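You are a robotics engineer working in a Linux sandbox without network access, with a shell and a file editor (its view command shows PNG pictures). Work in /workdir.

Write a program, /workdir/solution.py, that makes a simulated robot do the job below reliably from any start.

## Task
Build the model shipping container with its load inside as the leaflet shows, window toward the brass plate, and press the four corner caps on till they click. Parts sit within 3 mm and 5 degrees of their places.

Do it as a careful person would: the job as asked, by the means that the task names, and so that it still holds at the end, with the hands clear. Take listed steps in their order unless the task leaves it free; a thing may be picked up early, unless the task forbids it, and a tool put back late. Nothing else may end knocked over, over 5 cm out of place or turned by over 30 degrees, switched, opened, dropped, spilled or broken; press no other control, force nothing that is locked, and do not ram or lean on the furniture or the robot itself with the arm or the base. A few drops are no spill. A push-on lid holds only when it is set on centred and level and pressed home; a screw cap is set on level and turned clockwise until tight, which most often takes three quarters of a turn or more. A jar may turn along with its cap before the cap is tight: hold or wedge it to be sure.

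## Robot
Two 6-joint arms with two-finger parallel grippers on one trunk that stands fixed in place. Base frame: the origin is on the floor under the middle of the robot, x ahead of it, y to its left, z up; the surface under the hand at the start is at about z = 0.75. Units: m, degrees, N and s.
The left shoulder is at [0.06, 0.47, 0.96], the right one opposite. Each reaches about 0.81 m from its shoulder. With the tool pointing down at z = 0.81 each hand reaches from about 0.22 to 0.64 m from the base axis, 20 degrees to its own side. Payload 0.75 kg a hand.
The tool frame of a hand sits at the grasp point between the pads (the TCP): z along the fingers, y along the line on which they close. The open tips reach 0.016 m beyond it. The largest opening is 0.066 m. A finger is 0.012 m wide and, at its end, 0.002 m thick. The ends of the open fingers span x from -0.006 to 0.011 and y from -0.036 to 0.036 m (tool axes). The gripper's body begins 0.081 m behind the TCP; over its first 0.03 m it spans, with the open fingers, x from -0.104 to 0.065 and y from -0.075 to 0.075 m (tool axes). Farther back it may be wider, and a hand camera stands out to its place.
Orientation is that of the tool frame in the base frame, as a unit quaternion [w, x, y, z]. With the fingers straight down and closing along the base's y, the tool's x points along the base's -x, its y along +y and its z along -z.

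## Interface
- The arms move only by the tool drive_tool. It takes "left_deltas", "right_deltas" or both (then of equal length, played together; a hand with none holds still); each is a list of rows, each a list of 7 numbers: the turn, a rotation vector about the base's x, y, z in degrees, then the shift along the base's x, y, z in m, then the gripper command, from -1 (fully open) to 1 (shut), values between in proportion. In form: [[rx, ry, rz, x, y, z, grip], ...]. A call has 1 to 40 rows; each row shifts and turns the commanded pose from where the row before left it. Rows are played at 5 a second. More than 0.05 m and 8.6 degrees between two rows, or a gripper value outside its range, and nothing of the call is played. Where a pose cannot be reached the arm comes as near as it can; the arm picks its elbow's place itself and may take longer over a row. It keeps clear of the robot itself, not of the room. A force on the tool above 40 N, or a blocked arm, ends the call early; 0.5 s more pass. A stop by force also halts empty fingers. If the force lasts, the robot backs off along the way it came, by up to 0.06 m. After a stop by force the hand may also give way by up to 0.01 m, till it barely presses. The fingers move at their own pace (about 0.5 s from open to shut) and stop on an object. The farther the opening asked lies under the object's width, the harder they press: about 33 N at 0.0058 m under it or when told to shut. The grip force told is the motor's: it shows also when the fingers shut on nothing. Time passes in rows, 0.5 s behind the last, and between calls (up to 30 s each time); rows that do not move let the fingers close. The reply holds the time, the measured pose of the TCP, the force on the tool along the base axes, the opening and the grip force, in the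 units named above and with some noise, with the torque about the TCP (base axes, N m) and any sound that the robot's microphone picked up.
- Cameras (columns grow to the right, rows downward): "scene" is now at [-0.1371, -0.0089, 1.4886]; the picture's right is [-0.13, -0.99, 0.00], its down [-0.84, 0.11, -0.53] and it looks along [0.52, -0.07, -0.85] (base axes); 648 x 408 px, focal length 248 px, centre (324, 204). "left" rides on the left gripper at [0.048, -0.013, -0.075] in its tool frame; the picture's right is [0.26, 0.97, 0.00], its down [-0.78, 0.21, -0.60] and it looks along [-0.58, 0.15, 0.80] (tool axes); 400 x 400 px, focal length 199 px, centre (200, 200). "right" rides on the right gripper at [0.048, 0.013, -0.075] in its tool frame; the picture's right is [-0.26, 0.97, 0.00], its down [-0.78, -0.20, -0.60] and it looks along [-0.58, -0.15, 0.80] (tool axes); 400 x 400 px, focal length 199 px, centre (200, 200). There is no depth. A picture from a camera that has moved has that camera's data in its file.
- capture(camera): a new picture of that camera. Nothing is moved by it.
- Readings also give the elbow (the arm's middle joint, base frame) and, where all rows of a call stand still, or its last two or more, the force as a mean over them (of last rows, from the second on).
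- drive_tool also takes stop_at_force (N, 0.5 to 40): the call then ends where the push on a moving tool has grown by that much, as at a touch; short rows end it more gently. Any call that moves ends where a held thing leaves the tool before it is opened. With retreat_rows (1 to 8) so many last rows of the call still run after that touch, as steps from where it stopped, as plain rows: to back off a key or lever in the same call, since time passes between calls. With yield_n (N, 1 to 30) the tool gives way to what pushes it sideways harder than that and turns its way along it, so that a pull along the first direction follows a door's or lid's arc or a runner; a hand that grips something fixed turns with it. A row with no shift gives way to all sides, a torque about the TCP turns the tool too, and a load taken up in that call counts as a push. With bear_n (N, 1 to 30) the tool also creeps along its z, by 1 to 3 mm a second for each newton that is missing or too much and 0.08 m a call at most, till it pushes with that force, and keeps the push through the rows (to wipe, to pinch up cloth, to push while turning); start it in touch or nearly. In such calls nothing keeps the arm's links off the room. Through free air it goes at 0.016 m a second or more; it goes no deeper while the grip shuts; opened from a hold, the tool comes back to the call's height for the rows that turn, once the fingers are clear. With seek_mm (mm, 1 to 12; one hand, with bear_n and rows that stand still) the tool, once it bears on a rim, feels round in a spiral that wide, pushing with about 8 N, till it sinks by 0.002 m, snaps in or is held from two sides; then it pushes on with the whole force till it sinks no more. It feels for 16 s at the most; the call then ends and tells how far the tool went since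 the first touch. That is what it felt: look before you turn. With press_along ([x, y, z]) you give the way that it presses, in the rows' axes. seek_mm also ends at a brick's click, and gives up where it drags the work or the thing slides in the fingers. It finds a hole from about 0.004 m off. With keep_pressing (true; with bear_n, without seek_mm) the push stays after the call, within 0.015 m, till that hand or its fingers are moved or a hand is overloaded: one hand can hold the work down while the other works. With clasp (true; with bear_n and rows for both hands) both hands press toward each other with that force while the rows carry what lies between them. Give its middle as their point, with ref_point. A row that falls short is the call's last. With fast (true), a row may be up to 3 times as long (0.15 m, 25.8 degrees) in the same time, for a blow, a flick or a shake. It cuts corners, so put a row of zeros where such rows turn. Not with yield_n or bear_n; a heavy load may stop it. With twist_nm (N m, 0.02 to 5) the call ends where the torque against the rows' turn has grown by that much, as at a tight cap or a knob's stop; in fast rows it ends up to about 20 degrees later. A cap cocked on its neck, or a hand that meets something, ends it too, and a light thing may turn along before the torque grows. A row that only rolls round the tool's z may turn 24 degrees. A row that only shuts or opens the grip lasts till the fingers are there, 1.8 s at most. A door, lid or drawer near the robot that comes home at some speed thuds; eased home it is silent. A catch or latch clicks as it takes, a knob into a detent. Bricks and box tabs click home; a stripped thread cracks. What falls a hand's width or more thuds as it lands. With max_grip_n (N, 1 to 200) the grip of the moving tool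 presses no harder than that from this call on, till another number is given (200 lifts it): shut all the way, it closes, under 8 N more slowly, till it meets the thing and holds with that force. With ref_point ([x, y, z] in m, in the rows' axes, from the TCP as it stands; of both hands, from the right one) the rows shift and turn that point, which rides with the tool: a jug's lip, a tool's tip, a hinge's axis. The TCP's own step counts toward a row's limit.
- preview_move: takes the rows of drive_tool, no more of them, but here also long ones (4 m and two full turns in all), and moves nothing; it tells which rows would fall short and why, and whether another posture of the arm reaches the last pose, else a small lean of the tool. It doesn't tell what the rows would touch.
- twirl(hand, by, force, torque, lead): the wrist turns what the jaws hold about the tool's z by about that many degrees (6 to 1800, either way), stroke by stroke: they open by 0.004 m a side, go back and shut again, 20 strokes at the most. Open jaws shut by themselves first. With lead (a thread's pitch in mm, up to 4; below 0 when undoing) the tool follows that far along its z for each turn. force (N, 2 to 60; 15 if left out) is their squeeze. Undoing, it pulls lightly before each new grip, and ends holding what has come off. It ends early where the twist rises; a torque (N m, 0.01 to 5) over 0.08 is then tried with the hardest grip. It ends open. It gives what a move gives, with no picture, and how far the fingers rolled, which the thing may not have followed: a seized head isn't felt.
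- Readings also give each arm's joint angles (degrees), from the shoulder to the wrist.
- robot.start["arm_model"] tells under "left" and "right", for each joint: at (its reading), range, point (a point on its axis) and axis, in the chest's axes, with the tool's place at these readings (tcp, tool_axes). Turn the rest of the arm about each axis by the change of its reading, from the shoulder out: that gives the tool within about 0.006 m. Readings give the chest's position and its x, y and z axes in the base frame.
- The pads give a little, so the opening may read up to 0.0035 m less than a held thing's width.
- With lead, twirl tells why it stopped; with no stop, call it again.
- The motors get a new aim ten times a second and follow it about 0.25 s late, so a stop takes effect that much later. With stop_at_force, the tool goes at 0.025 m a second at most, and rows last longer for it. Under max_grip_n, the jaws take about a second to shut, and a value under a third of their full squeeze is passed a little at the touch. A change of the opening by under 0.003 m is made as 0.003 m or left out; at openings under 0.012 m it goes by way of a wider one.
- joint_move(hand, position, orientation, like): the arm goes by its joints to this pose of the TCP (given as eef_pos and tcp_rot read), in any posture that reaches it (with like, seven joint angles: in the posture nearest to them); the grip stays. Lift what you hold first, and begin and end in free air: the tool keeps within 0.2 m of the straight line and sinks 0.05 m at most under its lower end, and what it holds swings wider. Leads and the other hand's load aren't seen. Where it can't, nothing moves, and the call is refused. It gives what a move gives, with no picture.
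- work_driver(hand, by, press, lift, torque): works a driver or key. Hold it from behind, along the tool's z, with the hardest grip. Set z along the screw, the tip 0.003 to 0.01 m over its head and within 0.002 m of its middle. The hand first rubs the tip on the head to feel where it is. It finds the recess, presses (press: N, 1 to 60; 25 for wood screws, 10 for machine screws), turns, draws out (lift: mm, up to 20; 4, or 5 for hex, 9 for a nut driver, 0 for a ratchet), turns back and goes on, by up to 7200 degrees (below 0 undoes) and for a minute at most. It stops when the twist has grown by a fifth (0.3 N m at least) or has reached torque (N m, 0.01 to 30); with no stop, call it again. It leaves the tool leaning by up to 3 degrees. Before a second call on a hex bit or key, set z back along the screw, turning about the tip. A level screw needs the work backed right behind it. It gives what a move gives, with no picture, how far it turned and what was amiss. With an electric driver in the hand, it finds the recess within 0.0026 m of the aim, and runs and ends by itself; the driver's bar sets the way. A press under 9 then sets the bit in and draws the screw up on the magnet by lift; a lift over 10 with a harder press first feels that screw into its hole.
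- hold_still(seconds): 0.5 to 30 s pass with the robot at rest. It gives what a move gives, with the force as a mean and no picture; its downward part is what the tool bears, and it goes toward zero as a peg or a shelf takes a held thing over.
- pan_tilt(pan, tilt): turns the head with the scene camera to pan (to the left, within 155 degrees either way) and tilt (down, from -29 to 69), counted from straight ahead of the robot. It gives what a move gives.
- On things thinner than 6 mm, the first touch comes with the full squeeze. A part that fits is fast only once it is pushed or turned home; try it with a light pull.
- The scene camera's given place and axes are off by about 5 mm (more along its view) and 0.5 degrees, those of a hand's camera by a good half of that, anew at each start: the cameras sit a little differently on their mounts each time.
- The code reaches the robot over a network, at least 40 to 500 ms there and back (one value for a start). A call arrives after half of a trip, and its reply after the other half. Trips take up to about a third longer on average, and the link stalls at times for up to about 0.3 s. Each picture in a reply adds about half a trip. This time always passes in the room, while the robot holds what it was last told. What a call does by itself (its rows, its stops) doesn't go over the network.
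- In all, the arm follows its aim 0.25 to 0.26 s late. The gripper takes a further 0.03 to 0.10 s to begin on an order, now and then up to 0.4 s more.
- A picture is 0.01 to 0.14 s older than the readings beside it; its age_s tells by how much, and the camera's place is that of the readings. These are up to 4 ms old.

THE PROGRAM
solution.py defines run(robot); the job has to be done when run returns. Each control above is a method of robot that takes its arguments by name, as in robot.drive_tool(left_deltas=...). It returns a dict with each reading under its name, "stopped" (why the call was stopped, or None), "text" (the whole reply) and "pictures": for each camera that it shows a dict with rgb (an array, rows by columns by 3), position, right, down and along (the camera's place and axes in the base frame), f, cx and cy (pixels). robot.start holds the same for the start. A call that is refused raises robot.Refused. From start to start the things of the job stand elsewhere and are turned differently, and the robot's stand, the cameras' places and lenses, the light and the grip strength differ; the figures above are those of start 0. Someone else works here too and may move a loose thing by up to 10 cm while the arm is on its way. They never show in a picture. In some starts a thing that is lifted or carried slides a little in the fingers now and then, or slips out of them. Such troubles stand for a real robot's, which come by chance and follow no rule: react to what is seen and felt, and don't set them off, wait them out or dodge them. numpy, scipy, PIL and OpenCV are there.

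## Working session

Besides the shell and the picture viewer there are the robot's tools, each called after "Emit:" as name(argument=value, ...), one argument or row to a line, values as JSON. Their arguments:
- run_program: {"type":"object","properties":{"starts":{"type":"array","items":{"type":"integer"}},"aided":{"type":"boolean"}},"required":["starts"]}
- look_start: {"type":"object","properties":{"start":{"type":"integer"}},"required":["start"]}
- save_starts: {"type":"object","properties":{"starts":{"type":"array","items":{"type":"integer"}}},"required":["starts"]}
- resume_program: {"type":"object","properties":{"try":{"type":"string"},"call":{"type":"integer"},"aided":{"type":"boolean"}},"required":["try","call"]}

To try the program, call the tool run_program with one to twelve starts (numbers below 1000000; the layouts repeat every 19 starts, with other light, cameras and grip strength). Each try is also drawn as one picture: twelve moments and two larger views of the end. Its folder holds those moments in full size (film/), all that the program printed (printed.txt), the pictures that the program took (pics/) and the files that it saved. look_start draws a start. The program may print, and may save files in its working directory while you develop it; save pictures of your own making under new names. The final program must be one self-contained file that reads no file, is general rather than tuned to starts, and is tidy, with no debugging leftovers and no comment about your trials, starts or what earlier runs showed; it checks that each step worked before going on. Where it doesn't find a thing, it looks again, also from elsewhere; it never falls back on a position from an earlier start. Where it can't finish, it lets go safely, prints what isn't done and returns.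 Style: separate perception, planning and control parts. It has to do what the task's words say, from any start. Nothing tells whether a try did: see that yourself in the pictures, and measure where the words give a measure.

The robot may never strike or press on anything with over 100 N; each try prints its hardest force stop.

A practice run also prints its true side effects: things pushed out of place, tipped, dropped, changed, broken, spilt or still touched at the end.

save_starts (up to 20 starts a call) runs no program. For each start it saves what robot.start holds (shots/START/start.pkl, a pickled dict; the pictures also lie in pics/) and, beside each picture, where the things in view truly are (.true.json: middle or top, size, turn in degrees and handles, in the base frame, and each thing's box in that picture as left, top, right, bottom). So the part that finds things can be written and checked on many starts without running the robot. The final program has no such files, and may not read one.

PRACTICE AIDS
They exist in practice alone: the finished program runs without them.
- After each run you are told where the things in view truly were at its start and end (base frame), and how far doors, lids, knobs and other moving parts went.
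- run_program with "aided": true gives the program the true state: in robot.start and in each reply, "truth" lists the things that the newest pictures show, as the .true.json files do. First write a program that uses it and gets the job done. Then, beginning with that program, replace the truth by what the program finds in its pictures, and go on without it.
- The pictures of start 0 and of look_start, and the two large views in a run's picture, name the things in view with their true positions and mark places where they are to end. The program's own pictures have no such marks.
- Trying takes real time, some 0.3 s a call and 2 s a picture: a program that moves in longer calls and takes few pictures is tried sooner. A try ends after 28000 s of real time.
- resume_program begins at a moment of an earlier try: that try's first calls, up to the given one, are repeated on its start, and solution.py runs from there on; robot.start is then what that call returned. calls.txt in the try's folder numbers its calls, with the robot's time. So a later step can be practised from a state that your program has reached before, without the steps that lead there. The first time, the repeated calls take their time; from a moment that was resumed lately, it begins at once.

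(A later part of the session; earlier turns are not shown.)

```bash
cd /workdir && cat src/55_search.py src/60_sight.py src/65_find.py
```

```text
# ======================================================================================
# Perception: searching pictures for the pose of a thing
# ======================================================================================

RANDOM = np.random.default_rng(1)


def judge(picture, kind, poses, blur, count):
    """For each pose, sums of evidence and of weight: edges, colour inside, colour just outside."""
    marks, outline_only = kind.sketches[count]
    points, tangents, first, second = np.float32(marks).transpose(1, 0, 2)
    views = np.float32(inverse(picture.pose) @ poses)
    turns, shifts = views[:, :3, :3].transpose(1, 0, 2).reshape(-1, 3), views[:, :3, 3].T[..., None]
    eyes = -np.einsum("nij,ni->nj", views[:, :3, :3], views[:, :3, 3])
    width, height = picture.size

    def land(local):
        x, y, z = (turns @ np.float32(local).T).reshape(3, len(poses), -1) + shifts
        near = 1 / np.maximum(z, 0.01)
        x, y = x * near, y * near
        column = (x * picture.focal + float(picture.centre[0] + 0.5)).clip(0, width - 1).astype(np.int32)
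        row = (y * picture.focal + float(picture.centre[1] + 0.5)).clip(0, height - 1).astype(np.int32)
        index = row * int(width) + column
        return x, y, near, index, picture.free.take(index) * (z > 0.02)

    fronts = [eyes @ normals.T > (points * normals).sum(1) for normals in (first, second)]
    outline = fronts[0] ^ fronts[1]
    x, y, near, index, free = land(points)
    dx, dy, dz = (turns @ tangents.T).reshape(3, len(poses), -1)
    dx, dy = dx - x * dz, dy - y * dz
    length = np.sqrt(dx * dx + dy * dy) + 1e-6
    weight = (outline | (fronts[0] & ~outline_only)) * free * near
    field = picture.ridges(blur).reshape(-1, 2).take(index, 0).astype(np.float32)
    sums = [(weight * (field[..., 0] * (dx * dx - dy * dy) + 2 * field[..., 1] * dx * dy) / length).sum(1) / count,
            (weight * length).sum(1) / count]
    colour = picture.colour(kind.colour)
    for local, chosen in ((kind.filling, 1), (points[::2] + 3 * MM * (first + second)[::2], outline[:, ::2])):
        _, _, near, index, free = land(local)
        weight = chosen * free * near / len(local)
        sums += [(weight * colour.take(index)).sum(1), weight.sum(1)]
    return np.array(sums)


def merit(pictures, kind, poses, blur, count=60):
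    """How well each pose of a thing explains the pictures."""
    sums, middles = np.zeros((6, len(poses))), poses[:, :3] @ np.r_[kind.shape.middle, 1]
    for picture in pictures:
        shown = np.flatnonzero(picture.covers(middles, kind.shape.radius))
        for first in range(0, len(shown), 1500):
            chosen = shown[first:first + 1500]
            sums[:, chosen] += judge(picture, kind, poses[chosen], blur, count)
    edges, inside, outside = sums[::2] / 100 / (sums[1::2] + [[0.4], [0.6], [0.2]])
    return edges + 0.5 * inside - (0 if kind is PALLET else 0.35) * outside


def nudged(start, twists):
    steps = np.tile(np.eye(4), (len(twists), 1, 1))
    steps[:, :3, :3], steps[:, :3, 3] = Rotation.from_rotvec(twists[:, :3]).as_matrix(), twists[:, 3:]
    return start @ steps


def anneal(pictures, kind, start, root, blur, count):
    """The best pose near the start and its merit; root @ root.T is the covariance of the twist to it.

    The steps are measured in pixels and shrink together with the blur of the edges.
    """
    points = kind.sketches[60][0][:, 0]
    probes = nudged(start, np.vstack([np.zeros(6), 0.01 * root.T]))
    moves = []
    for picture in pictures:
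        pixels = np.array([picture.project(apply(probe, points)) for probe in probes])
        shown = picture.lookup(picture.free, apply(start, points))[1] > 0
        moves.append((pixels[1:, shown] - pixels[0, shown]).reshape(6, -1) / 0.01)
    moves = np.hstack(moves)
    squares, directions = np.linalg.eigh(moves @ moves.T / max(moves.shape[1], 1))
    best, steps = np.zeros((1, 6)), np.eye(6)
    levels = [level for level in (6, 4, 2.5) if level <= blur] + [1.6, 1.6, 1, 1, 1]
    for number, level in enumerate(levels):
        noise = RANDOM.standard_normal((count * (1 if number else 3), 6)) @ steps.T
        tries = np.vstack([best, best[np.arange(len(noise)) % len(best)] + noise])
        merits = merit(pictures, kind, nudged(start, tries @ root.T), level, 60 if level > 3 else 200)
        order = np.argsort(0.003 * (tries ** 2).sum(1) - merits)
        best, left = tries[order[:max(3, count // (10 + 3 * number))]], len(levels) - number
        steps = directions / np.sqrt(4 + squares.clip(0) / (level * min(0.5, 0.1 * left)) ** 2)
    return nudge(start, root @ best[0]), merits[order[0]]


def root_of(cov):
    values, vectors = np.linalg.eigh(cov)
    return vectors * np.sqrt(values.clip(0))


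def about_middle(kind, sigmas):
    """A root of the covariance for turns about a thing's middle rather than its origin."""
    return adjoint(pose(kind.shape.middle)) @ np.diag(sigmas)


class Sight:
    """Brings pictures into the belief."""

    GOOD = 0.45

    def __init__(self, belief):
        self.belief, self.whites, self.bar = belief, {}, self.GOOD

    def picture(self, data, hand=None):
        if hand:
            camera = hand.camera
        else:
            camera = self.belief.enter(Frame(None, camera_pose(data)), spread(0.6, 0.6, 5, 8))
        picture = Picture(data, camera, hand)
        tints = self.whites.setdefault(hand, [])
        if len(tints) < 5 and picture.table_tint() is not None:
            tints.append(picture.table_tint())
        picture.white = np.median(tints, 0) if tints else np.array([-0.05, -0.15, -0.5])
        return picture

    def place(self, picture):
        """Brings the pose of an earlier picture up to date with what is known of the arm."""
        hand = picture.hand
        picture.mask_fingers()
        picture.pose = hand.parent.pose_at(picture.joints) @ hand.camera.local if hand else picture.camera.pose

    def refine(self, thing, pictures):
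        """Fits one thing to these pictures. Gives the share of its visible edges that they show."""
        traces = [self.observe(picture, [thing]).get(thing) for picture in pictures]
        fits, sizes = np.array([(0, 3)] + [(trace.fit, len(trace.points)) for trace in traces if trace]).T
        return fits @ sizes / sizes.sum()

    def traces(self, picture, things):
        picture.pose = picture.camera.pose
        near = [thing for thing in things if picture.covers(thing.middle[None], thing.shape.radius)[0]]
        bodies = self.belief.bodies(picture.hand)
        traces = [Trace(picture, thing, bodies) for thing in near]
        traces = [trace for trace in traces if len(trace.points) >= 6]
        if traces:
            mark_crowded(traces)
        return traces

    def blur_of(self, trace):
        """By how many pixels the trace may be off."""
        doubt = self.belief.doubt(trace.thing, trace.picture.camera)
        return np.sqrt(np.percentile(((trace.rows @ doubt) * trace.rows).sum(1), 85))

    def absorb(self, picture, things, hints=()):
        """Updates the belief by those of the things that fit the picture. Gives the traces of all."""
        belief, traces = self.belief, []
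        saved = belief.cov.copy(), [member.state() for member in belief.members]

        def measure(step):
            picture.pose = picture.camera.pose
            if step == 0:
                traces[:] = self.traces(picture, things)
            return [trace.measure((3.0, 2.5, 2.0, 1.5, 1.5)[step]) for trace in traces]

        belief.update(picture.camera, measure, 5, hints)
        picture.pose = picture.camera.pose
        poor = [trace for trace in traces if trace.fit < self.bar]
        if poor or not traces:
            belief.cov = saved[0]
            for member, state in zip(belief.members, saved[1]):
                member.correct(state, np.zeros(member.slot.stop - member.slot.start))
            rest = [trace.thing for trace in traces if trace not in poor]
            return poor + (self.absorb(picture, rest, [hint for hint in hints if hint[0] in rest]) if rest else [])
        return traces

    def seek(self, trace):
        """Searches as far around a thing as it is in doubt, then absorbs it."""
        thing, picture, blur = trace.thing, trace.picture, self.blur_of(trace)
        root = root_of(self.belief.doubt(thing, picture.camera))
        place, _ = anneal([picture], thing.kind, thing.pose, 1.2 * root, blur / 1.5, 150 if blur < 6 else 500)
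        return self.absorb(picture, [thing], [(thing, twist_between(thing.pose, place))])

    def has_moved(self, picture, thing, sigmas, axes):
        """Whether the picture is explained better if the thing has moved by about that much."""
        doubt, root = self.belief.doubt(thing, picture.camera), adjoint(inverse(thing.pose) @ axes) * sigmas
        _, near = anneal([picture], thing.kind, thing.pose, root_of(doubt), 2.5, 80)
        _, far = anneal([picture], thing.kind, thing.pose, root_of(doubt + root @ root.T), 6, 300)
        note("moved?", thing.kind.name, near, far)
        return far > near + 0.06

    def observe(self, picture, things=None):
        """Absorbs a picture. Gives the trace of each thing that should show in it."""
        hand, done = picture.hand, {}
        picture.mask_fingers()
        if hand:
            now = hand.parent.joints, hand.opening
            self.belief.read(hand, picture.joints, picture.opening)
        left = list(self.belief.things if things is None else things)
        while left:
            traces = self.traces(picture, left)
            sure = [trace.thing for trace in traces if self.blur_of(trace) < 1.5]
            if not traces:
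                break
            largest = max(traces, key=lambda trace: len(trace.points) * trace.thing.shape.radius)
            taken = sure if largest.thing in sure else [largest.thing]
            done.update({trace.thing: trace for trace in
                         (self.absorb(picture, sure) if largest.thing in sure else self.seek(largest))})
            left = [trace.thing for trace in traces if trace.thing not in taken]
        picture.pose = picture.camera.pose
        if hand:
            self.belief.read(hand, *now)
        return done


def camera_pose(data):
    axes = np.array([data["right"], data["down"], data["along"]], float).T
    return pose(data["position"], Rotation.from_matrix(axes).as_matrix())


# ======================================================================================
# Perception: finding the things
# ======================================================================================

def flat_poses(spots, yaws):
    """Level poses at each of the spots with each of the yaws."""
    poses = np.tile(np.eye(4), (len(spots), len(yaws), 1, 1))
    poses[:, :, :3, :3], poses[:, :, :3, 3] = about(2, np.asarray(yaws, float)), np.asarray(spots)[:, None]
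    return poses.reshape(-1, 4, 4)


def ground(belief, points):
    """The height of the table or board under each point."""
    heights = np.full(len(points), TABLE)
    for board in belief.all(BOARD):
        heights[(np.abs(apply(inverse(board.pose), points)[:, :2]) < BOARD.shape.high[:2]).all(1)] = BOARD_TOP
    return heights


def overlap(kind, place, other):
    """Which share of a thing at that place would lie inside the other thing."""
    return np.mean(other.solid.distance(apply(inverse(other.pose) @ place, kind.bulk)) < (other.kind in PARTS) * 1.5 * MM)


class Finder:
    """Searches whole pictures for things that are not yet known."""

    AREA = np.mgrid[0.18:0.72:0.005, -0.66:0.62:0.005, TABLE:TABLE + 1].reshape(3, -1).T

    def __init__(self, sight):
        self.sight, self.belief = sight, sight.belief

    def votes(self, pictures, colour, points, radius):
        """How much the pictures show that colour at each point, where no known thing explains it."""
        total, weights = np.zeros(len(points)), np.full(len(points), 0.3)
        for picture in pictures:
            shown = np.flatnonzero(picture.covers(points, 0))
            values, seen = picture.lookup(picture.colour(colour), points[shown])
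            claimed = np.zeros_like(picture.free)
            for thing in self.belief.things:
                if thing.kind in PARTS and picture.covers(thing.middle[None], radius)[0]:
                    outline = cv2.convexHull(np.int32(picture.project(apply(thing.pose, thing.shape.corners))))
                    cv2.fillConvexPoly(claimed, outline.clip(-9000, 9000), 1)
            weight = seen * (1 - picture.lookup(claimed, points[shown])[0])
            weight = weight / norm(points[shown] - picture.pose[:3, 3], 1)
            total[shown] += weight * values / 100
            weights[shown] += weight
        return total / weights

    def outline_table(self, pictures):
        """Takes the table to be the hull of the largest pale patch at its height."""
        rows = len(np.unique(self.AREA[:, 0]))
        pale = np.uint8(self.votes(pictures, "table", self.AREA, 0) > 0.55).reshape(rows, -1)
        labels = cv2.connectedComponents(cv2.morphologyEx(pale, cv2.MORPH_OPEN, np.ones((3, 3))))[1].ravel()
        if labels.any():
            patch = self.AREA[labels == np.bincount(labels)[1:].argmax() + 1]
            boards = [apply(board.pose, BOARD.shape.corners) for board in self.belief.all(BOARD)]
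            self.belief.table_sides = ConvexHull(np.vstack([patch] + boards)[:, :2]).equations

    def plinth(self, scene):
        """The pose of the plinth in a picture of the whole table, or None."""
        spots = np.mgrid[0.3:0.68:0.008, -0.32:0.27:0.008, TABLE:TABLE + 1].reshape(3, -1).T
        poses = flat_poses(spots, np.arange(0, 180, 6) * DEG)
        start = poses[merit([scene], PLINTH, poses, 2.5).argmax()]
        place, worth = anneal([scene], PLINTH, start, np.diag(spread(0, 3, 5, 0)), 2.5, 100)
        note("plinth", worth, place[:2, 3], yaw_of(place) / DEG)
        return place if worth > 0.3 else None

    def wood_middle(self, scene, plinth, side):
        """The middle of the wood that shows on one side of the plinth."""
        points = self.AREA[(self.AREA[:, 1] - plinth.middle[1]) * side > 0.08]
        points = points[(np.abs(points[:, 0] - plinth.middle[0]) < 0.2) & (np.abs(points[:, 1] - plinth.middle[1]) < 0.5)]
        weights = self.votes([scene], "wood", points, 0) ** 2 + 1e-3
        return weights @ points / weights.sum()

    def guesses(self, pictures, kind, area, count):
        """The likeliest resting poses within the area, well apart from each other."""
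        spots, poses, radius = np.c_[area[:, :2], ground(self.belief, area)], [], kind.shape.radius
        if kind in WALLS:
            spots[:, 2] = RACK_FLOOR
        if kind is BOARD:
            spots[:, 2] = TABLE
        for stance in kind.stances:
            cue = apply(stance, Z * kind.cue[1])
            votes = self.votes(pictures, kind.cue[0], spots + cue, radius)
            period = np.pi if stance[2, 2] ** 2 < 0.5 else 2 * np.pi / kind.folds if kind.folds else 1e-3
            yaws = np.linspace(0, period, int(period * min(radius, 0.12) / (7 * MM)) + 1, endpoint=False)
            poses.append(flat_poses(spots[votes > min(0.45, 0.7 * votes.max())], yaws) @ stance)
        poses = np.vstack(poses)
        merits, middles, found = merit(pictures, kind, poses, 2.5), poses[:, :3] @ np.r_[kind.shape.middle, 1], []
        while len(found) < count and len(poses) and merits.max() > 0.2:
            best = merits.argmax()
            clash = any(overlap(kind, poses[best], other) > 0.3 for other in self.belief.things)
            found += [] if clash else [poses[best]]
            merits[norm(middles - middles[best], 1) < (8 * MM if clash else min(0.6 * radius, 20 * MM))] = 0
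        return found

    def leanings(self, kind, place):
        """The pose, and one that leans on a board's edge if it lies across one."""
        middle = apply(place, kind.shape.middle)
        for board in self.belief.all(BOARD):
            local = apply(inverse(board.pose), middle)[:2]
            beyond = np.abs(local) - BOARD.shape.high[:2]
            if -8 * MM < beyond.max() < kind.shape.radius < 50 * MM:
                outward = board.pose[:3, beyond.argmax()] * np.sign(local[beyond.argmax()])
                lifted = np.r_[middle[:2], TABLE + 8 * MM + kind.height / 2]
                return [place, pose(lifted, rot(np.cross(Z, outward) * 21 * DEG)) @ shifted(place, -middle)]
        return [place]

    def best_pictures(self, pictures, kind, place, count):
        points = apply(place, kind.sketches[60][0][:, 0])
        worth = [picture.shows(points).sum() / norm(place[:3, 3] - picture.pose[:3, 3]) for picture in pictures]
        return [pictures[index] for index in np.argsort(worth)[::-1][:count] if worth[index] > 0]

    def find(self, pictures, kind, wanted, area=AREA):
        """Adds up to so many things of that kind to the belief, and gives them."""
        for picture in pictures:
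            self.sight.place(picture)
        level = kind in (BOARD, PLINTH)
        root = about_middle(kind, spread(0, 2, 6, 0) if level else spread(*(1, 2, 4, 1) if kind in WALLS else (10, 5, 4, 3)))
        tries, found = [], []
        for guess in self.guesses(pictures, kind, area, wanted + 3):
            chosen = self.best_pictures(pictures, kind, guess, 8 if kind.shape.radius > 0.1 else 4)
            tries += [anneal(chosen, kind, start, root, 4, 50)[0] for start in self.leanings(kind, guess) if chosen]
        merits = merit(pictures, kind, np.array(tries).reshape(-1, 4, 4), 1.6, 200)
        for index in np.argsort(-merits):
            place = tries[index]
            if len(found) < wanted and all(overlap(kind, place, other) < 0.3 for other in self.belief.things):
                thing = self.belief.add(kind, place, spread(0.03, 1, 3, 0.3) if level else spread(2, 2, 1.5, 1.5))
                fit = self.sight.refine(thing, self.best_pictures(pictures, kind, place, 6))
                note("found", kind.name, merits[index], fit, thing.middle)
                if fit > self.sight.GOOD and merits[index] > 0.45:
                    self.settle(thing, pictures)
                    found.append(thing)
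                else:
                    self.belief.remove(thing)
        return found

    def settle(self, thing, pictures):
        """Uses that a thing which is nearly level on the table or a board must rest flat on it."""
        kind = thing.kind
        if kind in (BOARD, PLINTH):
            return
        if kind is CAP and self.hole_on_top(thing, pictures):
            self.belief.put(thing, None, thing.pose @ pose(Z * kind.height, rot(Y * np.pi)), spread(2, 2, 1, 1))
        place = thing.pose
        if not kind.folds and abs(place[2, 2]) < 0.7:
            place = place @ turn(Z * np.arctan2(-place[2, 1], -place[2, 0]))
            self.belief.put(thing, None, place, spread(2, 2, 1, 1))
        upward = place[:3, np.abs(place[2, :3]).argmax()]
        matrix = turn_onto(upward * np.sign(upward[2]), Z) @ place[:3, :3]
        floor = RACK_FLOOR if kind in WALLS else ground(self.belief, thing.middle[None])[0]
        flat = shifted(kind.resting(matrix.round(9)), np.r_[thing.middle[:2], floor])
        if norm(twist_between(place, flat)[:3]) < (6 if kind is not CAP else 12) * DEG and abs(flat[2, 3] - place[2, 3]) < 4 * MM:
            self.belief.pin(thing, flat, spread(1.5 if kind in WALLS else 0.1, 1000, 1000, 0.3))

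    @staticmethod
    def hole_on_top(cap, pictures):
        """Whether the dark spot of a cap's hole shows on the end that is taken for its top."""
        evidence = 0
        ring = np.array([rot(Z * angle)[:, 0] for angle in np.arange(6) * np.pi / 3])
        for picture in pictures:
            eye = apply(inverse(cap.pose), picture.pose[:3, 3])
            sign, end = (1, CAP.height * Z) if eye[2] > 0 else (-1, 0 * Z)
            points = apply(cap.pose, end + np.vstack([0 * Z, ring * MM, ring * 5.5 * MM]))
            reds, seen = picture.lookup(picture.smooth()[..., 0], points)
            if seen.all() and picture.hand:
                evidence += sign * (0.75 - reds[:7].min() / np.median(reds[7:])) * (eye[2] / (eye @ eye)) ** 4
        return evidence > 0

    def face_brass_plate(self, plinth, pictures):
        """Turns the plinth's frame so that the brass plate is on its -y side. False if it is not sure."""
        evidence = 0
        for picture, side in itertools.product(pictures, (-1, 1)):
            face = np.array([(x, 66 * side, 6.6) for x in (-30, -15, 0, 15, 30, -115, -100, -85, 85, 100, 115)]) * MM
            sight = apply(inverse(plinth.pose), picture.pose[:3, 3]) - face[2]
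            tints, seen = picture.lookup(picture.tints(), apply(plinth.pose, face))
            pixels = 12 * MM * picture.focal * side * sight[1] / (sight @ sight)
            if pixels > 1.5 and seen[:5].sum() > 2 and seen[5:].sum() > 2:
                yellow = tints[:, 0] - tints[:, 1]
                contrast = np.median(yellow[:5][seen[:5] > 0]) - np.median(yellow[5:][seen[5:] > 0])
                evidence -= side * np.clip(contrast - 0.3, -0.3, 0.6) * min(pixels, 5)
        note("brass", evidence)
        if evidence < 0:
            plinth.local = plinth.local @ turn(Z * np.pi)
            signs = np.ones(len(self.belief.cov))
            signs[plinth.slot] = (-1, -1, 1, -1, -1, 1)
            self.belief.cov *= np.outer(signs, signs)
        return abs(evidence) > 1.5
```

```bash
cd /workdir && cat src/70_space.py src/75_grasp.py src/78_slide.py
```

```text
# ======================================================================================
# Planning: free space and paths
# ======================================================================================

DOWN = np.diag([-1.0, 1.0, -1.0])
STAND = Fixture(Shape([block(250, 700, 830, 925, -70, 0)]), np.eye(4))
UNSEEN = Fixture(Shape([block(300, 700, 0, 130, 480, 0)]), pose(Z * TABLE))
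LEAFLET = Shape([block(60, 220, 0, 250, 280, 0)])


def hand_balls(hand, opening):
    """Balls (middle and radius) that fill the fingers and, with some room to spare, the gripper."""
    side, balls = hand.parent.chain.side, []
    for z in (15, 11, 6, 0, -7, -15, -25, -36, -48, -62):
        low, high, thickness = (np.interp(-z, -FINGER[:, 0], FINGER[:, column]) for column in (1, 2, 3))
        radius = thickness / 2
        balls += [(x, sign * (opening / 2 / MM + radius), z, radius)
                  for x in np.linspace(low + 0.8 * radius, high - 0.8 * radius, 3) for sign in (-1, 1)]
    balls += [(2, y, -97, 25) for y in np.linspace(-58, 58, 7)]
    balls += [(0, 0, z, 45) for z in (-135, -175, -215)]
    balls += [(55, -15 * side, -84, 19), (45, 0, -105, 24), (-45, 0, -115, 24)]
    balls += [ball for sign in (-1, 1) for ball in ((-80, 8 * sign, -108, 27), (-96, 15 * sign, -93, 13))]
    return np.array(balls) * MM


def load_balls(thing):
    """Balls that fill a held thing's box, in the tool's frame."""
    low, high = thing.shape.low, thing.shape.high
    radius = np.clip((high - low).min() / 2, 6 * MM, 10 * MM)
    axes = [np.linspace(a + min(radius, (b - a) / 2) * 0.7, b - min(radius, (b - a) / 2) * 0.7,
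                        int((b - a) / (1.8 * radius)) + 2) for a, b in zip(low, high)]
    points = apply(thing.local, np.array(list(itertools.product(*axes))))
    return np.c_[points, np.full(len(points), radius)]


def strain(joints, slack=0):
    """A cost that grows as joints near their limits or the arm is stretched; infinite beyond the slack."""
    room = (np.minimum(joints - JOINT_RANGE[0], JOINT_RANGE[1] - joints) + slack) / DEG
    cost = (np.maximum(1 - room / 14, 0) ** 2).sum(-1) + 1.5 * np.maximum(1 - room[..., 2] / 26, 0) ** 2
    return np.where((room > 0).all(-1), cost, np.inf)


class Space:
    """Where a hand can go."""

    FAR = 30 * MM

    def __init__(self, belief):
        self.belief, self.zones = belief, [STAND]

    def gaps(self, tools, balls, skip=(), hand=None):
        """For each tool pose, how near the balls come to anything, up to FAR; given a hand, to the other arm too."""
        points = np.einsum("nij,bj->nbi", tools[:, :3, :3], balls[:, :3]) + tools[:, None, :3, 3]
        gaps = np.minimum(points[..., 2] - balls[:, 3] - TABLE, self.FAR)
        extent = (norm(balls[:, :3], 1) + balls[:, 3]).max() + self.FAR
        for body in self.belief.bodies(hand) + self.zones:
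            if body in skip or (hand and body is self.belief.held(hand)):
                continue
            back, solid = inverse(body.pose), body.solid
            near = np.flatnonzero(norm(apply(back, tools[:, :3, 3]) - solid.middle, 1) < solid.radius + extent)
            local = apply(back, points[near])
            rows, columns = np.nonzero(np.maximum(solid.low - local, local - solid.high).max(2) - balls[:, 3] < gaps[near])
            gaps[near[rows], columns] = np.minimum(gaps[near[rows], columns],
                                                   solid.distance(local[rows, columns]) - balls[columns, 3])
        return gaps.min(1)

    def balls(self, hand):
        loads = [load_balls(thing) for thing in self.belief.things if thing.parent is hand]
        return np.vstack([hand_balls(hand, hand.opening)] + loads)

    @staticmethod
    def raised(hand, joints, rise):
        """The joints with the tool so much higher, drawn in toward the shoulder as far as that needs."""
        tool = shifted(hand.pose_at(joints), Z * rise)
        inward = unit((hand.parent.chain.shoulder - tool[:3, 3]) * (1, 1, 0))
        options = hand.joints_for(np.array([shifted(tool, inward * step) for step in np.arange(0, 0.15, 0.005)]))
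        return options[np.argmax(options[:, 2] >= min(joints[2], 36 * DEG))]

    def route(self, hand, goal):
        """Joint angles between which the arm can go straight from where it is to the goal."""
        start, balls = hand.parent.joints, self.balls(hand)
        heights = np.array([hand.pose_at(joints)[2, 3] for joints in (start, goal)])
        best = -np.inf, None
        for level in (heights.min(), *(heights.max() + np.array([0, 0.025, 0.05, 0.08, 0.12, 0.16]))):
            lifts = [self.raised(hand, joints, level - height) if level > height + 5 * MM else joints
                     for joints, height in zip((start, goal), heights)]
            stops = np.array([start, *lifts, goal])
            path = np.vstack([np.linspace(a, b, int(np.abs(b - a) @ (50, 50, 40, 20, 20, 10)) + 2)
                              for a, b in zip(stops, stops[1:])])
            tools = np.array([hand.pose_at(joints) for joints in path])
            gaps = self.gaps(tools, balls, hand=hand)
            gone = np.r_[0, np.cumsum(norm(np.diff(tools[:, :3, 3], axis=0), 1))]
            needed = np.minimum(np.minimum(gaps[0] + 0.15 * gone, gaps[-1] + 0.15 * (gone[-1] - gone)), 20 * MM)
            spare = (gaps - needed).min() if np.isfinite(strain(stops[1:], 4 * DEG)).all() else -np.inf
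            best = max(best, (spare, stops[1:]), key=lambda item: item[0])
            if spare > -2 * MM:
                break
        if best[0] < -12 * MM:
            raise Trouble("the way is not free")
        return best[1]


class Viewer:
    """Chooses where to hold a hand's camera."""

    def __init__(self, space):
        self.space, self.belief = space, space.belief
        tilts = [np.eye(3)] + [rot(rot(Z * angle)[:, 0] * tilt * DEG)
                               for tilt in (20, 38, 55) for angle in np.arange(8) * np.pi / 4]
        self.turns = np.array([pose(matrix=tilt @ rot(Z * angle) @ DOWN)
                               for tilt in tilts for angle in np.arange(12) * np.pi / 6])

    def choose(self, sample, target, points, distances, earlier=(), facing=None, haste=1.0):
        """The joints that best show the points, with the target at one of the distances ahead of the fingers.

        The sample is a picture of the hand's camera. A view is worth less the more it is like an earlier
        picture, and the less it looks along the direction given as facing.
        """
        hand = sample.hand
        tools = np.vstack([pose(target) @ self.turns @ pose((0.29 * distance - 26 * MM, 0, -distance))
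                           for distance in distances])
        joints = hand.joints_for(tools)
        costs = 0.15 * strain(joints) + 0.1 * haste * np.abs(joints - hand.parent.joints) @ (1, 1, 1, 0.7, 0.7, 0.5)
        apart = (tools - self.belief.other(hand).pose)[:, 1] @ (0, 0, -WRIST_TO_TOOL, 1) * hand.parent.chain.side
        tools, joints, costs = (values[np.isfinite(costs) & (apart > 0.12)] for values in (tools, joints, costs))
        cameras = tools @ hand.camera.local
        rays = points - cameras[:, None, :3, 3]
        pixels = np.int32(sample.pixels(np.einsum("nji,npj->npi", cameras[:, :3, :3], rays))).clip(0, sample.size - 1)
        lengths = norm(rays, 2)
        worth = shrunk(sample.free, 15)[pixels[..., 1], pixels[..., 0]] * np.minimum(1, (0.1 + min(distances)) / lengths)
        if facing is not None:
            worth = worth * (0.25 + np.abs(rays @ facing) / lengths)
        for picture in earlier:
            before = points - picture.pose[:3, 3]
            alike = np.exp(((rays * before).sum(2) / lengths / norm(before, 1) - 1) / 0.12)
            worth = worth * (1 - picture.shows(points) * (0.35 + 0.5 * alike))
        order = np.argsort(costs - worth.mean(1) / worth.mean(1).max(initial=1e-6))[:300]
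        order = order[self.space.gaps(tools[order], self.space.balls(hand), hand=hand) > 28 * MM][:25]
        if not len(order):
            raise Trouble("there is no place to look from")
        for body in self.belief.bodies(hand):
            back = inverse(body.pose)
            if norm(apply(back, target) - body.shape.middle) < 0.2 + body.shape.radius:
                for index in order:
                    worth[index] *= ~body.shape.hides(apply(back, cameras[index, :3, 3]), apply(back, points), -1.5 * MM)
        worth = worth[order].mean(1)
        return joints[order[np.argmin(costs[order] - worth / max(worth.max(), 1e-6))]]


# ======================================================================================
# Planning: grips, and how a part gets to its place
# ======================================================================================

class Grip:
    """A way to hold a part: closing along its y, leaning about that axis, more or less deep."""

    def __init__(self, kind, lean, shallow):
        matrix = rot(Y * lean) @ DOWN
        self.tool = pose(Z * kind.grip_height - matrix @ (PADS + Z * shallow), matrix)
        self.cost = 0.5 * (min(abs(lean), 50 * DEG) / (25 * DEG)) ** 2 + shallow / (4 * MM)


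class Station:
    """A pose where a part is taken up or put down, and how high it is lifted there."""

    def __init__(self, place, lift, turns, seat=False):
        self.place, self.lift, self.turns, self.seat = place, lift, turns, seat


class Touch:
    """How a hand meets a part at a station: by which grip, with the part turned how, opened how wide."""

    def __init__(self, hand, grip, turn_about, opening, station):
        self.hand, self.grip, self.turn, self.opening, self.station = hand, grip, turn_about, opening, station

    def tool(self, place):
        return place @ self.turn @ self.grip.tool


def way_up(tools):
    """The direction nearest to straight up in which open fingers pass along a part."""
    up = Z - tools[..., :3, 1] * tools[..., 2:3, 1]
    return up / norm(up, -1)[..., None].clip(1e-6)


class Planner:
    """Finds grips that suit both ends of a move, by way of a free spot if there is none."""

    CLEAR = 40 * MM
    RELAY = 4.0

    def __init__(self, space):
        self.space, self.belief = space, space.belief

    def rate(self, hand, kind, grips, station, skip, roughly=False):
        """The cost of each grip at the station, with the best turn of the part and opening for it."""
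        tools = station.place @ station.turns[:, None] @ np.array([grip.tool for grip in grips])
        costs = np.where((tools[..., 2, 2] < -0.55) & (np.abs(tools[..., 2, 1]) < 0.6), 0.0, np.inf)
        open_ = np.isfinite(costs)
        tools, lifted = tools[open_], tools[open_]
        lifted[:, 2, 3] += station.lift
        joints = hand.joints_for(tools)
        cost = strain(joints) + strain(hand.joints_for(lifted)) + 0.1 * joints[:, 5] ** 2 + 0.3 * (1 + tools[:, 2, 2])
        openings = np.minimum(np.maximum(kind.width + np.array([14, 6]) * MM, (22 * MM, 14 * MM)), WIDEST)
        wide, left = np.zeros(len(tools), int), np.flatnonzero(np.isfinite(cost))
        steps = np.array([0] if roughly else [0, 0.2, 0.5, 1]) * max(station.lift, self.CLEAR)
        passing = np.repeat(tools[left, None], len(steps), 1)
        passing[..., :3, 3] += way_up(tools[left])[:, None] * steps[:, None]
        extras = []
        for opening in openings[int(roughly or station.seat):]:
            gaps = self.space.gaps(passing.reshape(-1, 4, 4), hand_balls(hand, opening), skip).reshape(-1, len(steps))
            extras.append(np.where(gaps.min(1) > 1 * MM, np.maximum(1 - gaps.min(1) / (5 * MM), 0) * 1.5, np.inf))
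        extras = np.array(extras) + np.array([0, 0.7])[:len(extras), None]
        cost[left] += extras.min(0)
        wide[left] = extras.argmin(0) + 2 - len(extras)
        costs[open_], widths = cost, np.zeros(costs.shape)
        widths[open_] = openings[wide]
        best, each = costs.argmin(0), np.arange(len(grips))
        return costs[best, each], [Touch(hand, grips[index], station.turns[best[index]], widths[best[index], index], station)
                                   for index in each]

    def table(self, thing, grips, station, roughly=False):
        """The costs and touches of all grips of both hands at a station."""
        rated = [self.rate(hand, thing.kind, grips, station, [thing], roughly) for hand in self.belief.hands.values()]
        return np.concatenate([costs for costs, _ in rated]), [touch for _, touches in rated for touch in touches]

    def spots(self, thing, avoid):
        """Free level spots to put a part down, well apart from each other."""
        area = Finder.AREA[::7].copy()
        area[:, 2] = ground(self.belief, area)
        reach = min(thing.shape.radius, 45 * MM) + 14 * MM
        ring = np.array([rot(Z * angle)[:, 0] * reach for angle in np.arange(8) * np.pi / 4])
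        level = np.all([ground(self.belief, area + step) == area[:, 2] for step in ring], 0)
        area = area[level & (self.belief.table_room(area) > reach + 15 * MM) & (area[:, 0] < 0.58)]
        room = np.full(len(area), 0.1)
        for body in self.belief.things + self.belief.fixtures:
            if body is not thing and getattr(body, "kind", None) is not BOARD:
                room = np.minimum(room, body.solid.distance(apply(inverse(body.pose), area + Z * 8 * MM)))
        chosen = []
        for index in np.argsort(-room):
            if room[index] > reach and all(norm(area[index] - other) > 0.06 for other in chosen + avoid):
                chosen.append(area[index])
        return chosen[:24]

    def plan(self, thing, start, goal, avoid=()):
        """The touches at both ends of the next move of a part toward the goal, and the whole cost."""
        kind = thing.kind
        upright = abs(start.place[2, 2]) > 0.7 if len(kind.turns) > (kind.folds or 24) else start.place[2, 2] > 0.7
        leans = np.arange(-42, 43, 7) if upright else np.arange(-175, 181, 5)
        grips = [Grip(kind, lean * DEG, shallow * MM) for lean in leans for shallow in (0, 2.5)]
        own = np.tile([grip.cost for grip in grips], 2)
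        (first, takes), (last, leaves) = self.table(thing, grips, start), self.table(thing, grips, goal)
        best = np.argmin(first + own + last)
        direct = (first + own + last)[best]
        if direct < 1.5 * self.RELAY:
            return takes[best], leaves[best], direct
        stations = self.stopovers(thing, upright, list(avoid))
        costs = np.array([self.table(thing, grips, station, True)[0] + extra for station, extra in stations])
        checked = {}
        while len(stations):
            onward = (costs + own + last).min(1) + self.RELAY
            onward = np.minimum(onward, (costs + own + (costs + onward[:, None]).min(0)).min(1) + self.RELAY)
            totals = first + own + costs + onward[:, None]
            index, choice = np.unravel_index(totals.argmin(), totals.shape)
            if totals.min() >= direct:
                break
            if index in checked:
                return takes[choice], checked[index][choice], totals.min()
            exact, checked[index] = self.table(thing, grips, stations[index][0])
            costs[index] = exact + stations[index][1]
        if np.isfinite(direct):
            return takes[best], leaves[best], direct
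        raise Trouble(f"no grip brings the {kind.name} to its place")

    def stopovers(self, thing, upright, avoid):
        """Stations on free spots, each with an extra cost."""
        kind, stations = thing.kind, []
        lying = [] if upright or kind.folds else [90]
        for spot, tipped in itertools.product(self.spots(thing, avoid), [0] + lying):
            spin = 2 * np.pi if tipped or not upright else 2 * np.pi / kind.folds if kind.folds else 0.1
            for yaw, askew in itertools.product(np.arange(0, spin, np.pi / 4 if not upright else np.pi / 8),
                                                (0,) if upright or kind is POST else (-10, 0, 10)):
                turns = kind.turns if upright else kind.turns[np.abs(kind.turns[:, 1, 1]) > 0.999]
                place = flat_pose(*spot, yaw) @ kind.resting(rot(Y * (tipped + askew) * DEG))
                stations.append((Station(place, self.CLEAR, turns), abs(askew) / 10))
        return stations


# ======================================================================================
# Planning: the leaflet, and where the plinth has to stand for it
# ======================================================================================

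class Seat:
    """A place on the plinth (in millimetres and degrees) for one part.

    depth: how far the part slides in. play: how far it may be off, along its x and y, and still go in.
    guides: the seats whose parts make the recess or the slots for it.
    """

    def __init__(self, kind, x, y, z, depth, play, yaw=0, guides=()):
        self.kind, self.guides, self.part = kind, guides, None
        self.local = flat_pose(x * MM, y * MM, z * MM, yaw * DEG)
        self.depth, self.play = depth * MM, np.array(play) * MM
        self.lift = self.depth + 16 * MM

    def target(self, plinth):
        """Where the part has to go, given where its guides have come to stand."""
        place = self.local
        if len(self.guides) == 1:
            below = self.guides[0].part.local
            place = flat_pose(*below[:2, 3], place[2, 3], yaw_of(below))
        elif self.guides:
            first, second = (apply(guide.part.local, Z * POST.height + 6 * MM * np.round(
                unit((self.local - guide.local)[:3, 3]) * 0.7)) for guide in self.guides)
            along = (second - first) * np.sign((second - first) @ place[:3, 0])
            place = flat_pose(*(first + second)[:2] / 2, place[2, 3], np.arctan2(along[1], along[0]))
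        return plinth.pose @ place

    def station(self, plinth):
        return Station(self.target(plinth), self.lift, self.kind.turns, seat=True)


def leaflet():
    """The steps of the leaflet. The plinth's x runs toward the door, and its -y toward the brass plate."""
    pallets = [Seat(PALLET, x, 0, 17.7, 5, (0.9, 0.9)) for x in (-64, 0, 64)]
    load = [Seat(kind, x, 0, 28.7, 5, (0.9, 0.9), guides=[pallet])
            for kind, x, pallet in zip((BIN, MARBLE, DRUM), (-64, 0, 64), pallets)]
    posts = [Seat(POST, x, y, 22.7, 99, (0.9, 0.9)) for x, y in RODS]

    def wall(kind, first, second):
        x, y = np.mean([RODS[first], RODS[second]], 0)
        return Seat(kind, x, y, 22.7, 85, (1.1, 0.7), 90 if x else 0, [posts[first], posts[second]])

    return [pallets, load, [Seat(BIN, -64, 0, 57.7, 4, (0.9, 0.9), guides=load[:1])], posts,
            [wall(SHORT_WALL, 0, 1), wall(LONG_WALL, 1, 3)], [wall(WINDOW, 0, 2), wall(DOOR, 2, 3)],
            [Seat(ROOF, 0, 0, 107.7, 14, (0.9, 0.9))], [Seat(CAP, x, y, 111.7, 10, (0.9, 0.9)) for x, y in RODS]]


def effort(side, seat, states):
    """Roughly what it costs that arm to reach over the seat, for each (x, y, yaw) of the plinth."""
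    count, leans = seat.kind.folds or 8, np.arange(0, 43, 7) * DEG
    turns = np.exp(1j * (states[:, 2:] + yaw_of(seat.local) + np.arange(count) * 2 * np.pi / count))
    shoulder = Chain(side).shoulder
    spots = states[:, :2] @ (1, 1j) + np.exp(1j * states[:, 2]) * (seat.local[:2, 3] @ (1, 1j)) - shoulder[:2] @ (1, 1j)
    flat = np.abs(spots[:, None, None] + 0.21 * turns[..., None] * np.sin(leans)).min(1)
    height = TABLE + seat.local[2, 3] + seat.lift + seat.kind.grip_height + 0.21 * np.cos(leans) - shoulder[2]
    stretch = np.maximum(np.hypot(flat, height) - 0.565, 0) / 0.025
    return np.minimum((0.5 * (leans / (25 * DEG)) ** 2 + 1.2 * stretch ** 2 + 9 * (stretch > 1.1)).min(1), 12)


def side_of(thing):
    return 1 if thing.middle[1] > -0.03 else -1


class Slider:
    """Plans pulls on the rods that bring the plinth to where both arms can work on it."""

    GYRATION = 0.15
    CELL = 4 * MM
    CORNER = np.array([0.1, -0.5])

    def __init__(self, belief, plinth, seats):
        self.belief, self.plinth = belief, plinth
        self.seats = [seat for seat in seats if not seat.part]
        self.loose = [thing for thing in belief.things if thing.parent is None and thing is not plinth]
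        cells = np.mgrid[:175, :250].reshape(2, -1).T * self.CELL + self.CORNER
        points = np.c_[cells, np.full(len(cells), TABLE + 8 * MM)]
        room = belief.table_room(points) + 25 * MM
        for body in self.loose + belief.fixtures:
            room = np.minimum(room, body.solid.distance(apply(inverse(body.pose), points)))
        self.room = room.reshape(175, 250)
        rim = PLINTH.shape.marks[PLINTH.shape.marks[:, 0, 2] < MM, 0]
        self.outline = rim[np.r_[::8, np.argsort(-norm(rim, 1))[:8]], :2] @ (1, 1j)

    def clearance(self, states):
        points = (states[:, :2] - self.CORNER) @ (1, 1j) + np.exp(1j * states[:, 2]) * self.outline[:, None]
        cells = np.int32(np.array([points.real, points.imag]) / self.CELL + 0.5)
        return self.room[cells[0].clip(0, 174), cells[1].clip(0, 249)].min(0)

    def cost(self, states):
        """The effort of all that is left to build, each part being set by the arm on whose side it lies."""
        total = 0
        for kind in PARTS:
            seats = [seat for seat in self.seats if seat.kind is kind]
            if seats:
                left, right = (np.array([effort(side, seat, states) for seat in seats]) for side in (1, -1))
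                relay = 12 if kind in WALLS else Planner.RELAY
                left, right = np.minimum(left, right + relay), np.minimum(right, left + relay)
                count = sum(side_of(thing) > 0 for thing in self.loose if thing.kind is kind)
                total = total + right.sum(0) + np.sort(left - right, 0)[:count].sum(0)
        return total

    @classmethod
    def dragged(cls, states, rods, shifts):
        """The states after short pulls on a rod; rods and shifts are complex numbers."""
        arms = np.exp(1j * states[:, 2]) * rods
        yaws = states[:, 2] + (arms.conj() * shifts).imag / (cls.GYRATION ** 2 + np.abs(arms) ** 2)
        middles = states[:, :2] @ (1, 1j) + arms + shifts - np.exp(1j * yaws) * rods
        return np.c_[middles.real, middles.imag, yaws]

    def plan(self):
        """First pulls (rod, shift) of the best ways found, the best first; none if the plinth stands well."""
        states = np.array([[*self.plinth.pose[:2, 3], yaw_of(self.plinth.pose)]])
        pulls = np.array([(complex(x, y) * MM, length * np.exp(1j * angle)) for x, y in RODS
                          for angle in np.arange(16) * np.pi / 8 for length in (0.025, 0.05, 0.08, 0.12)])
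        bar, least = self.cost(states)[0], min(self.clearance(states)[0] - MM, 9 * MM)
        spent, firsts, found = np.zeros(1), None, []
        for _ in range(4):
            before, pull = np.divmod(np.arange(len(states) * len(pulls)), len(pulls))
            states, (rods, shifts) = states[before], pulls[pull].T
            start = states[:, :2] @ (1, 1j) + np.exp(1j * states[:, 2]) * rods
            good = np.any([np.maximum(np.abs(start - shoulder), np.abs(start + shifts - shoulder)) < 0.62
                           for shoulder in (0.06 + 0.47j, 0.06 - 0.47j)], 0)
            for _ in range(6):
                states = self.dragged(states, rods, shifts / 6)
                good[good] = self.clearance(states[good]) > least
            spent = spent[before] + 0.8 + 6 * np.abs(shifts)
            firsts = pull if firsts is None else firsts[before]
            order = np.flatnonzero(good)[np.argsort(spent[good], kind="stable")]
            order = order[np.unique(np.round(states[order] / (0.012, 0.015, 5 * DEG)), axis=0, return_index=True)[1]]
            if not len(order):
                break
            totals = self.cost(states[order]) + spent[order]
            found += [(total, first, state) for total, first, state in zip(totals, firsts[order], states[order]) if total < bar - 0.3]
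            kept = order[np.argsort(totals)[:40]]
            states, spent, firsts = states[kept], spent[kept], firsts[kept]
        found.sort(key=lambda item: item[0])
        note("slide", bar, found[:1])
        return [pulls[first] for first in dict.fromkeys(item[1] for item in found)][:10]
```

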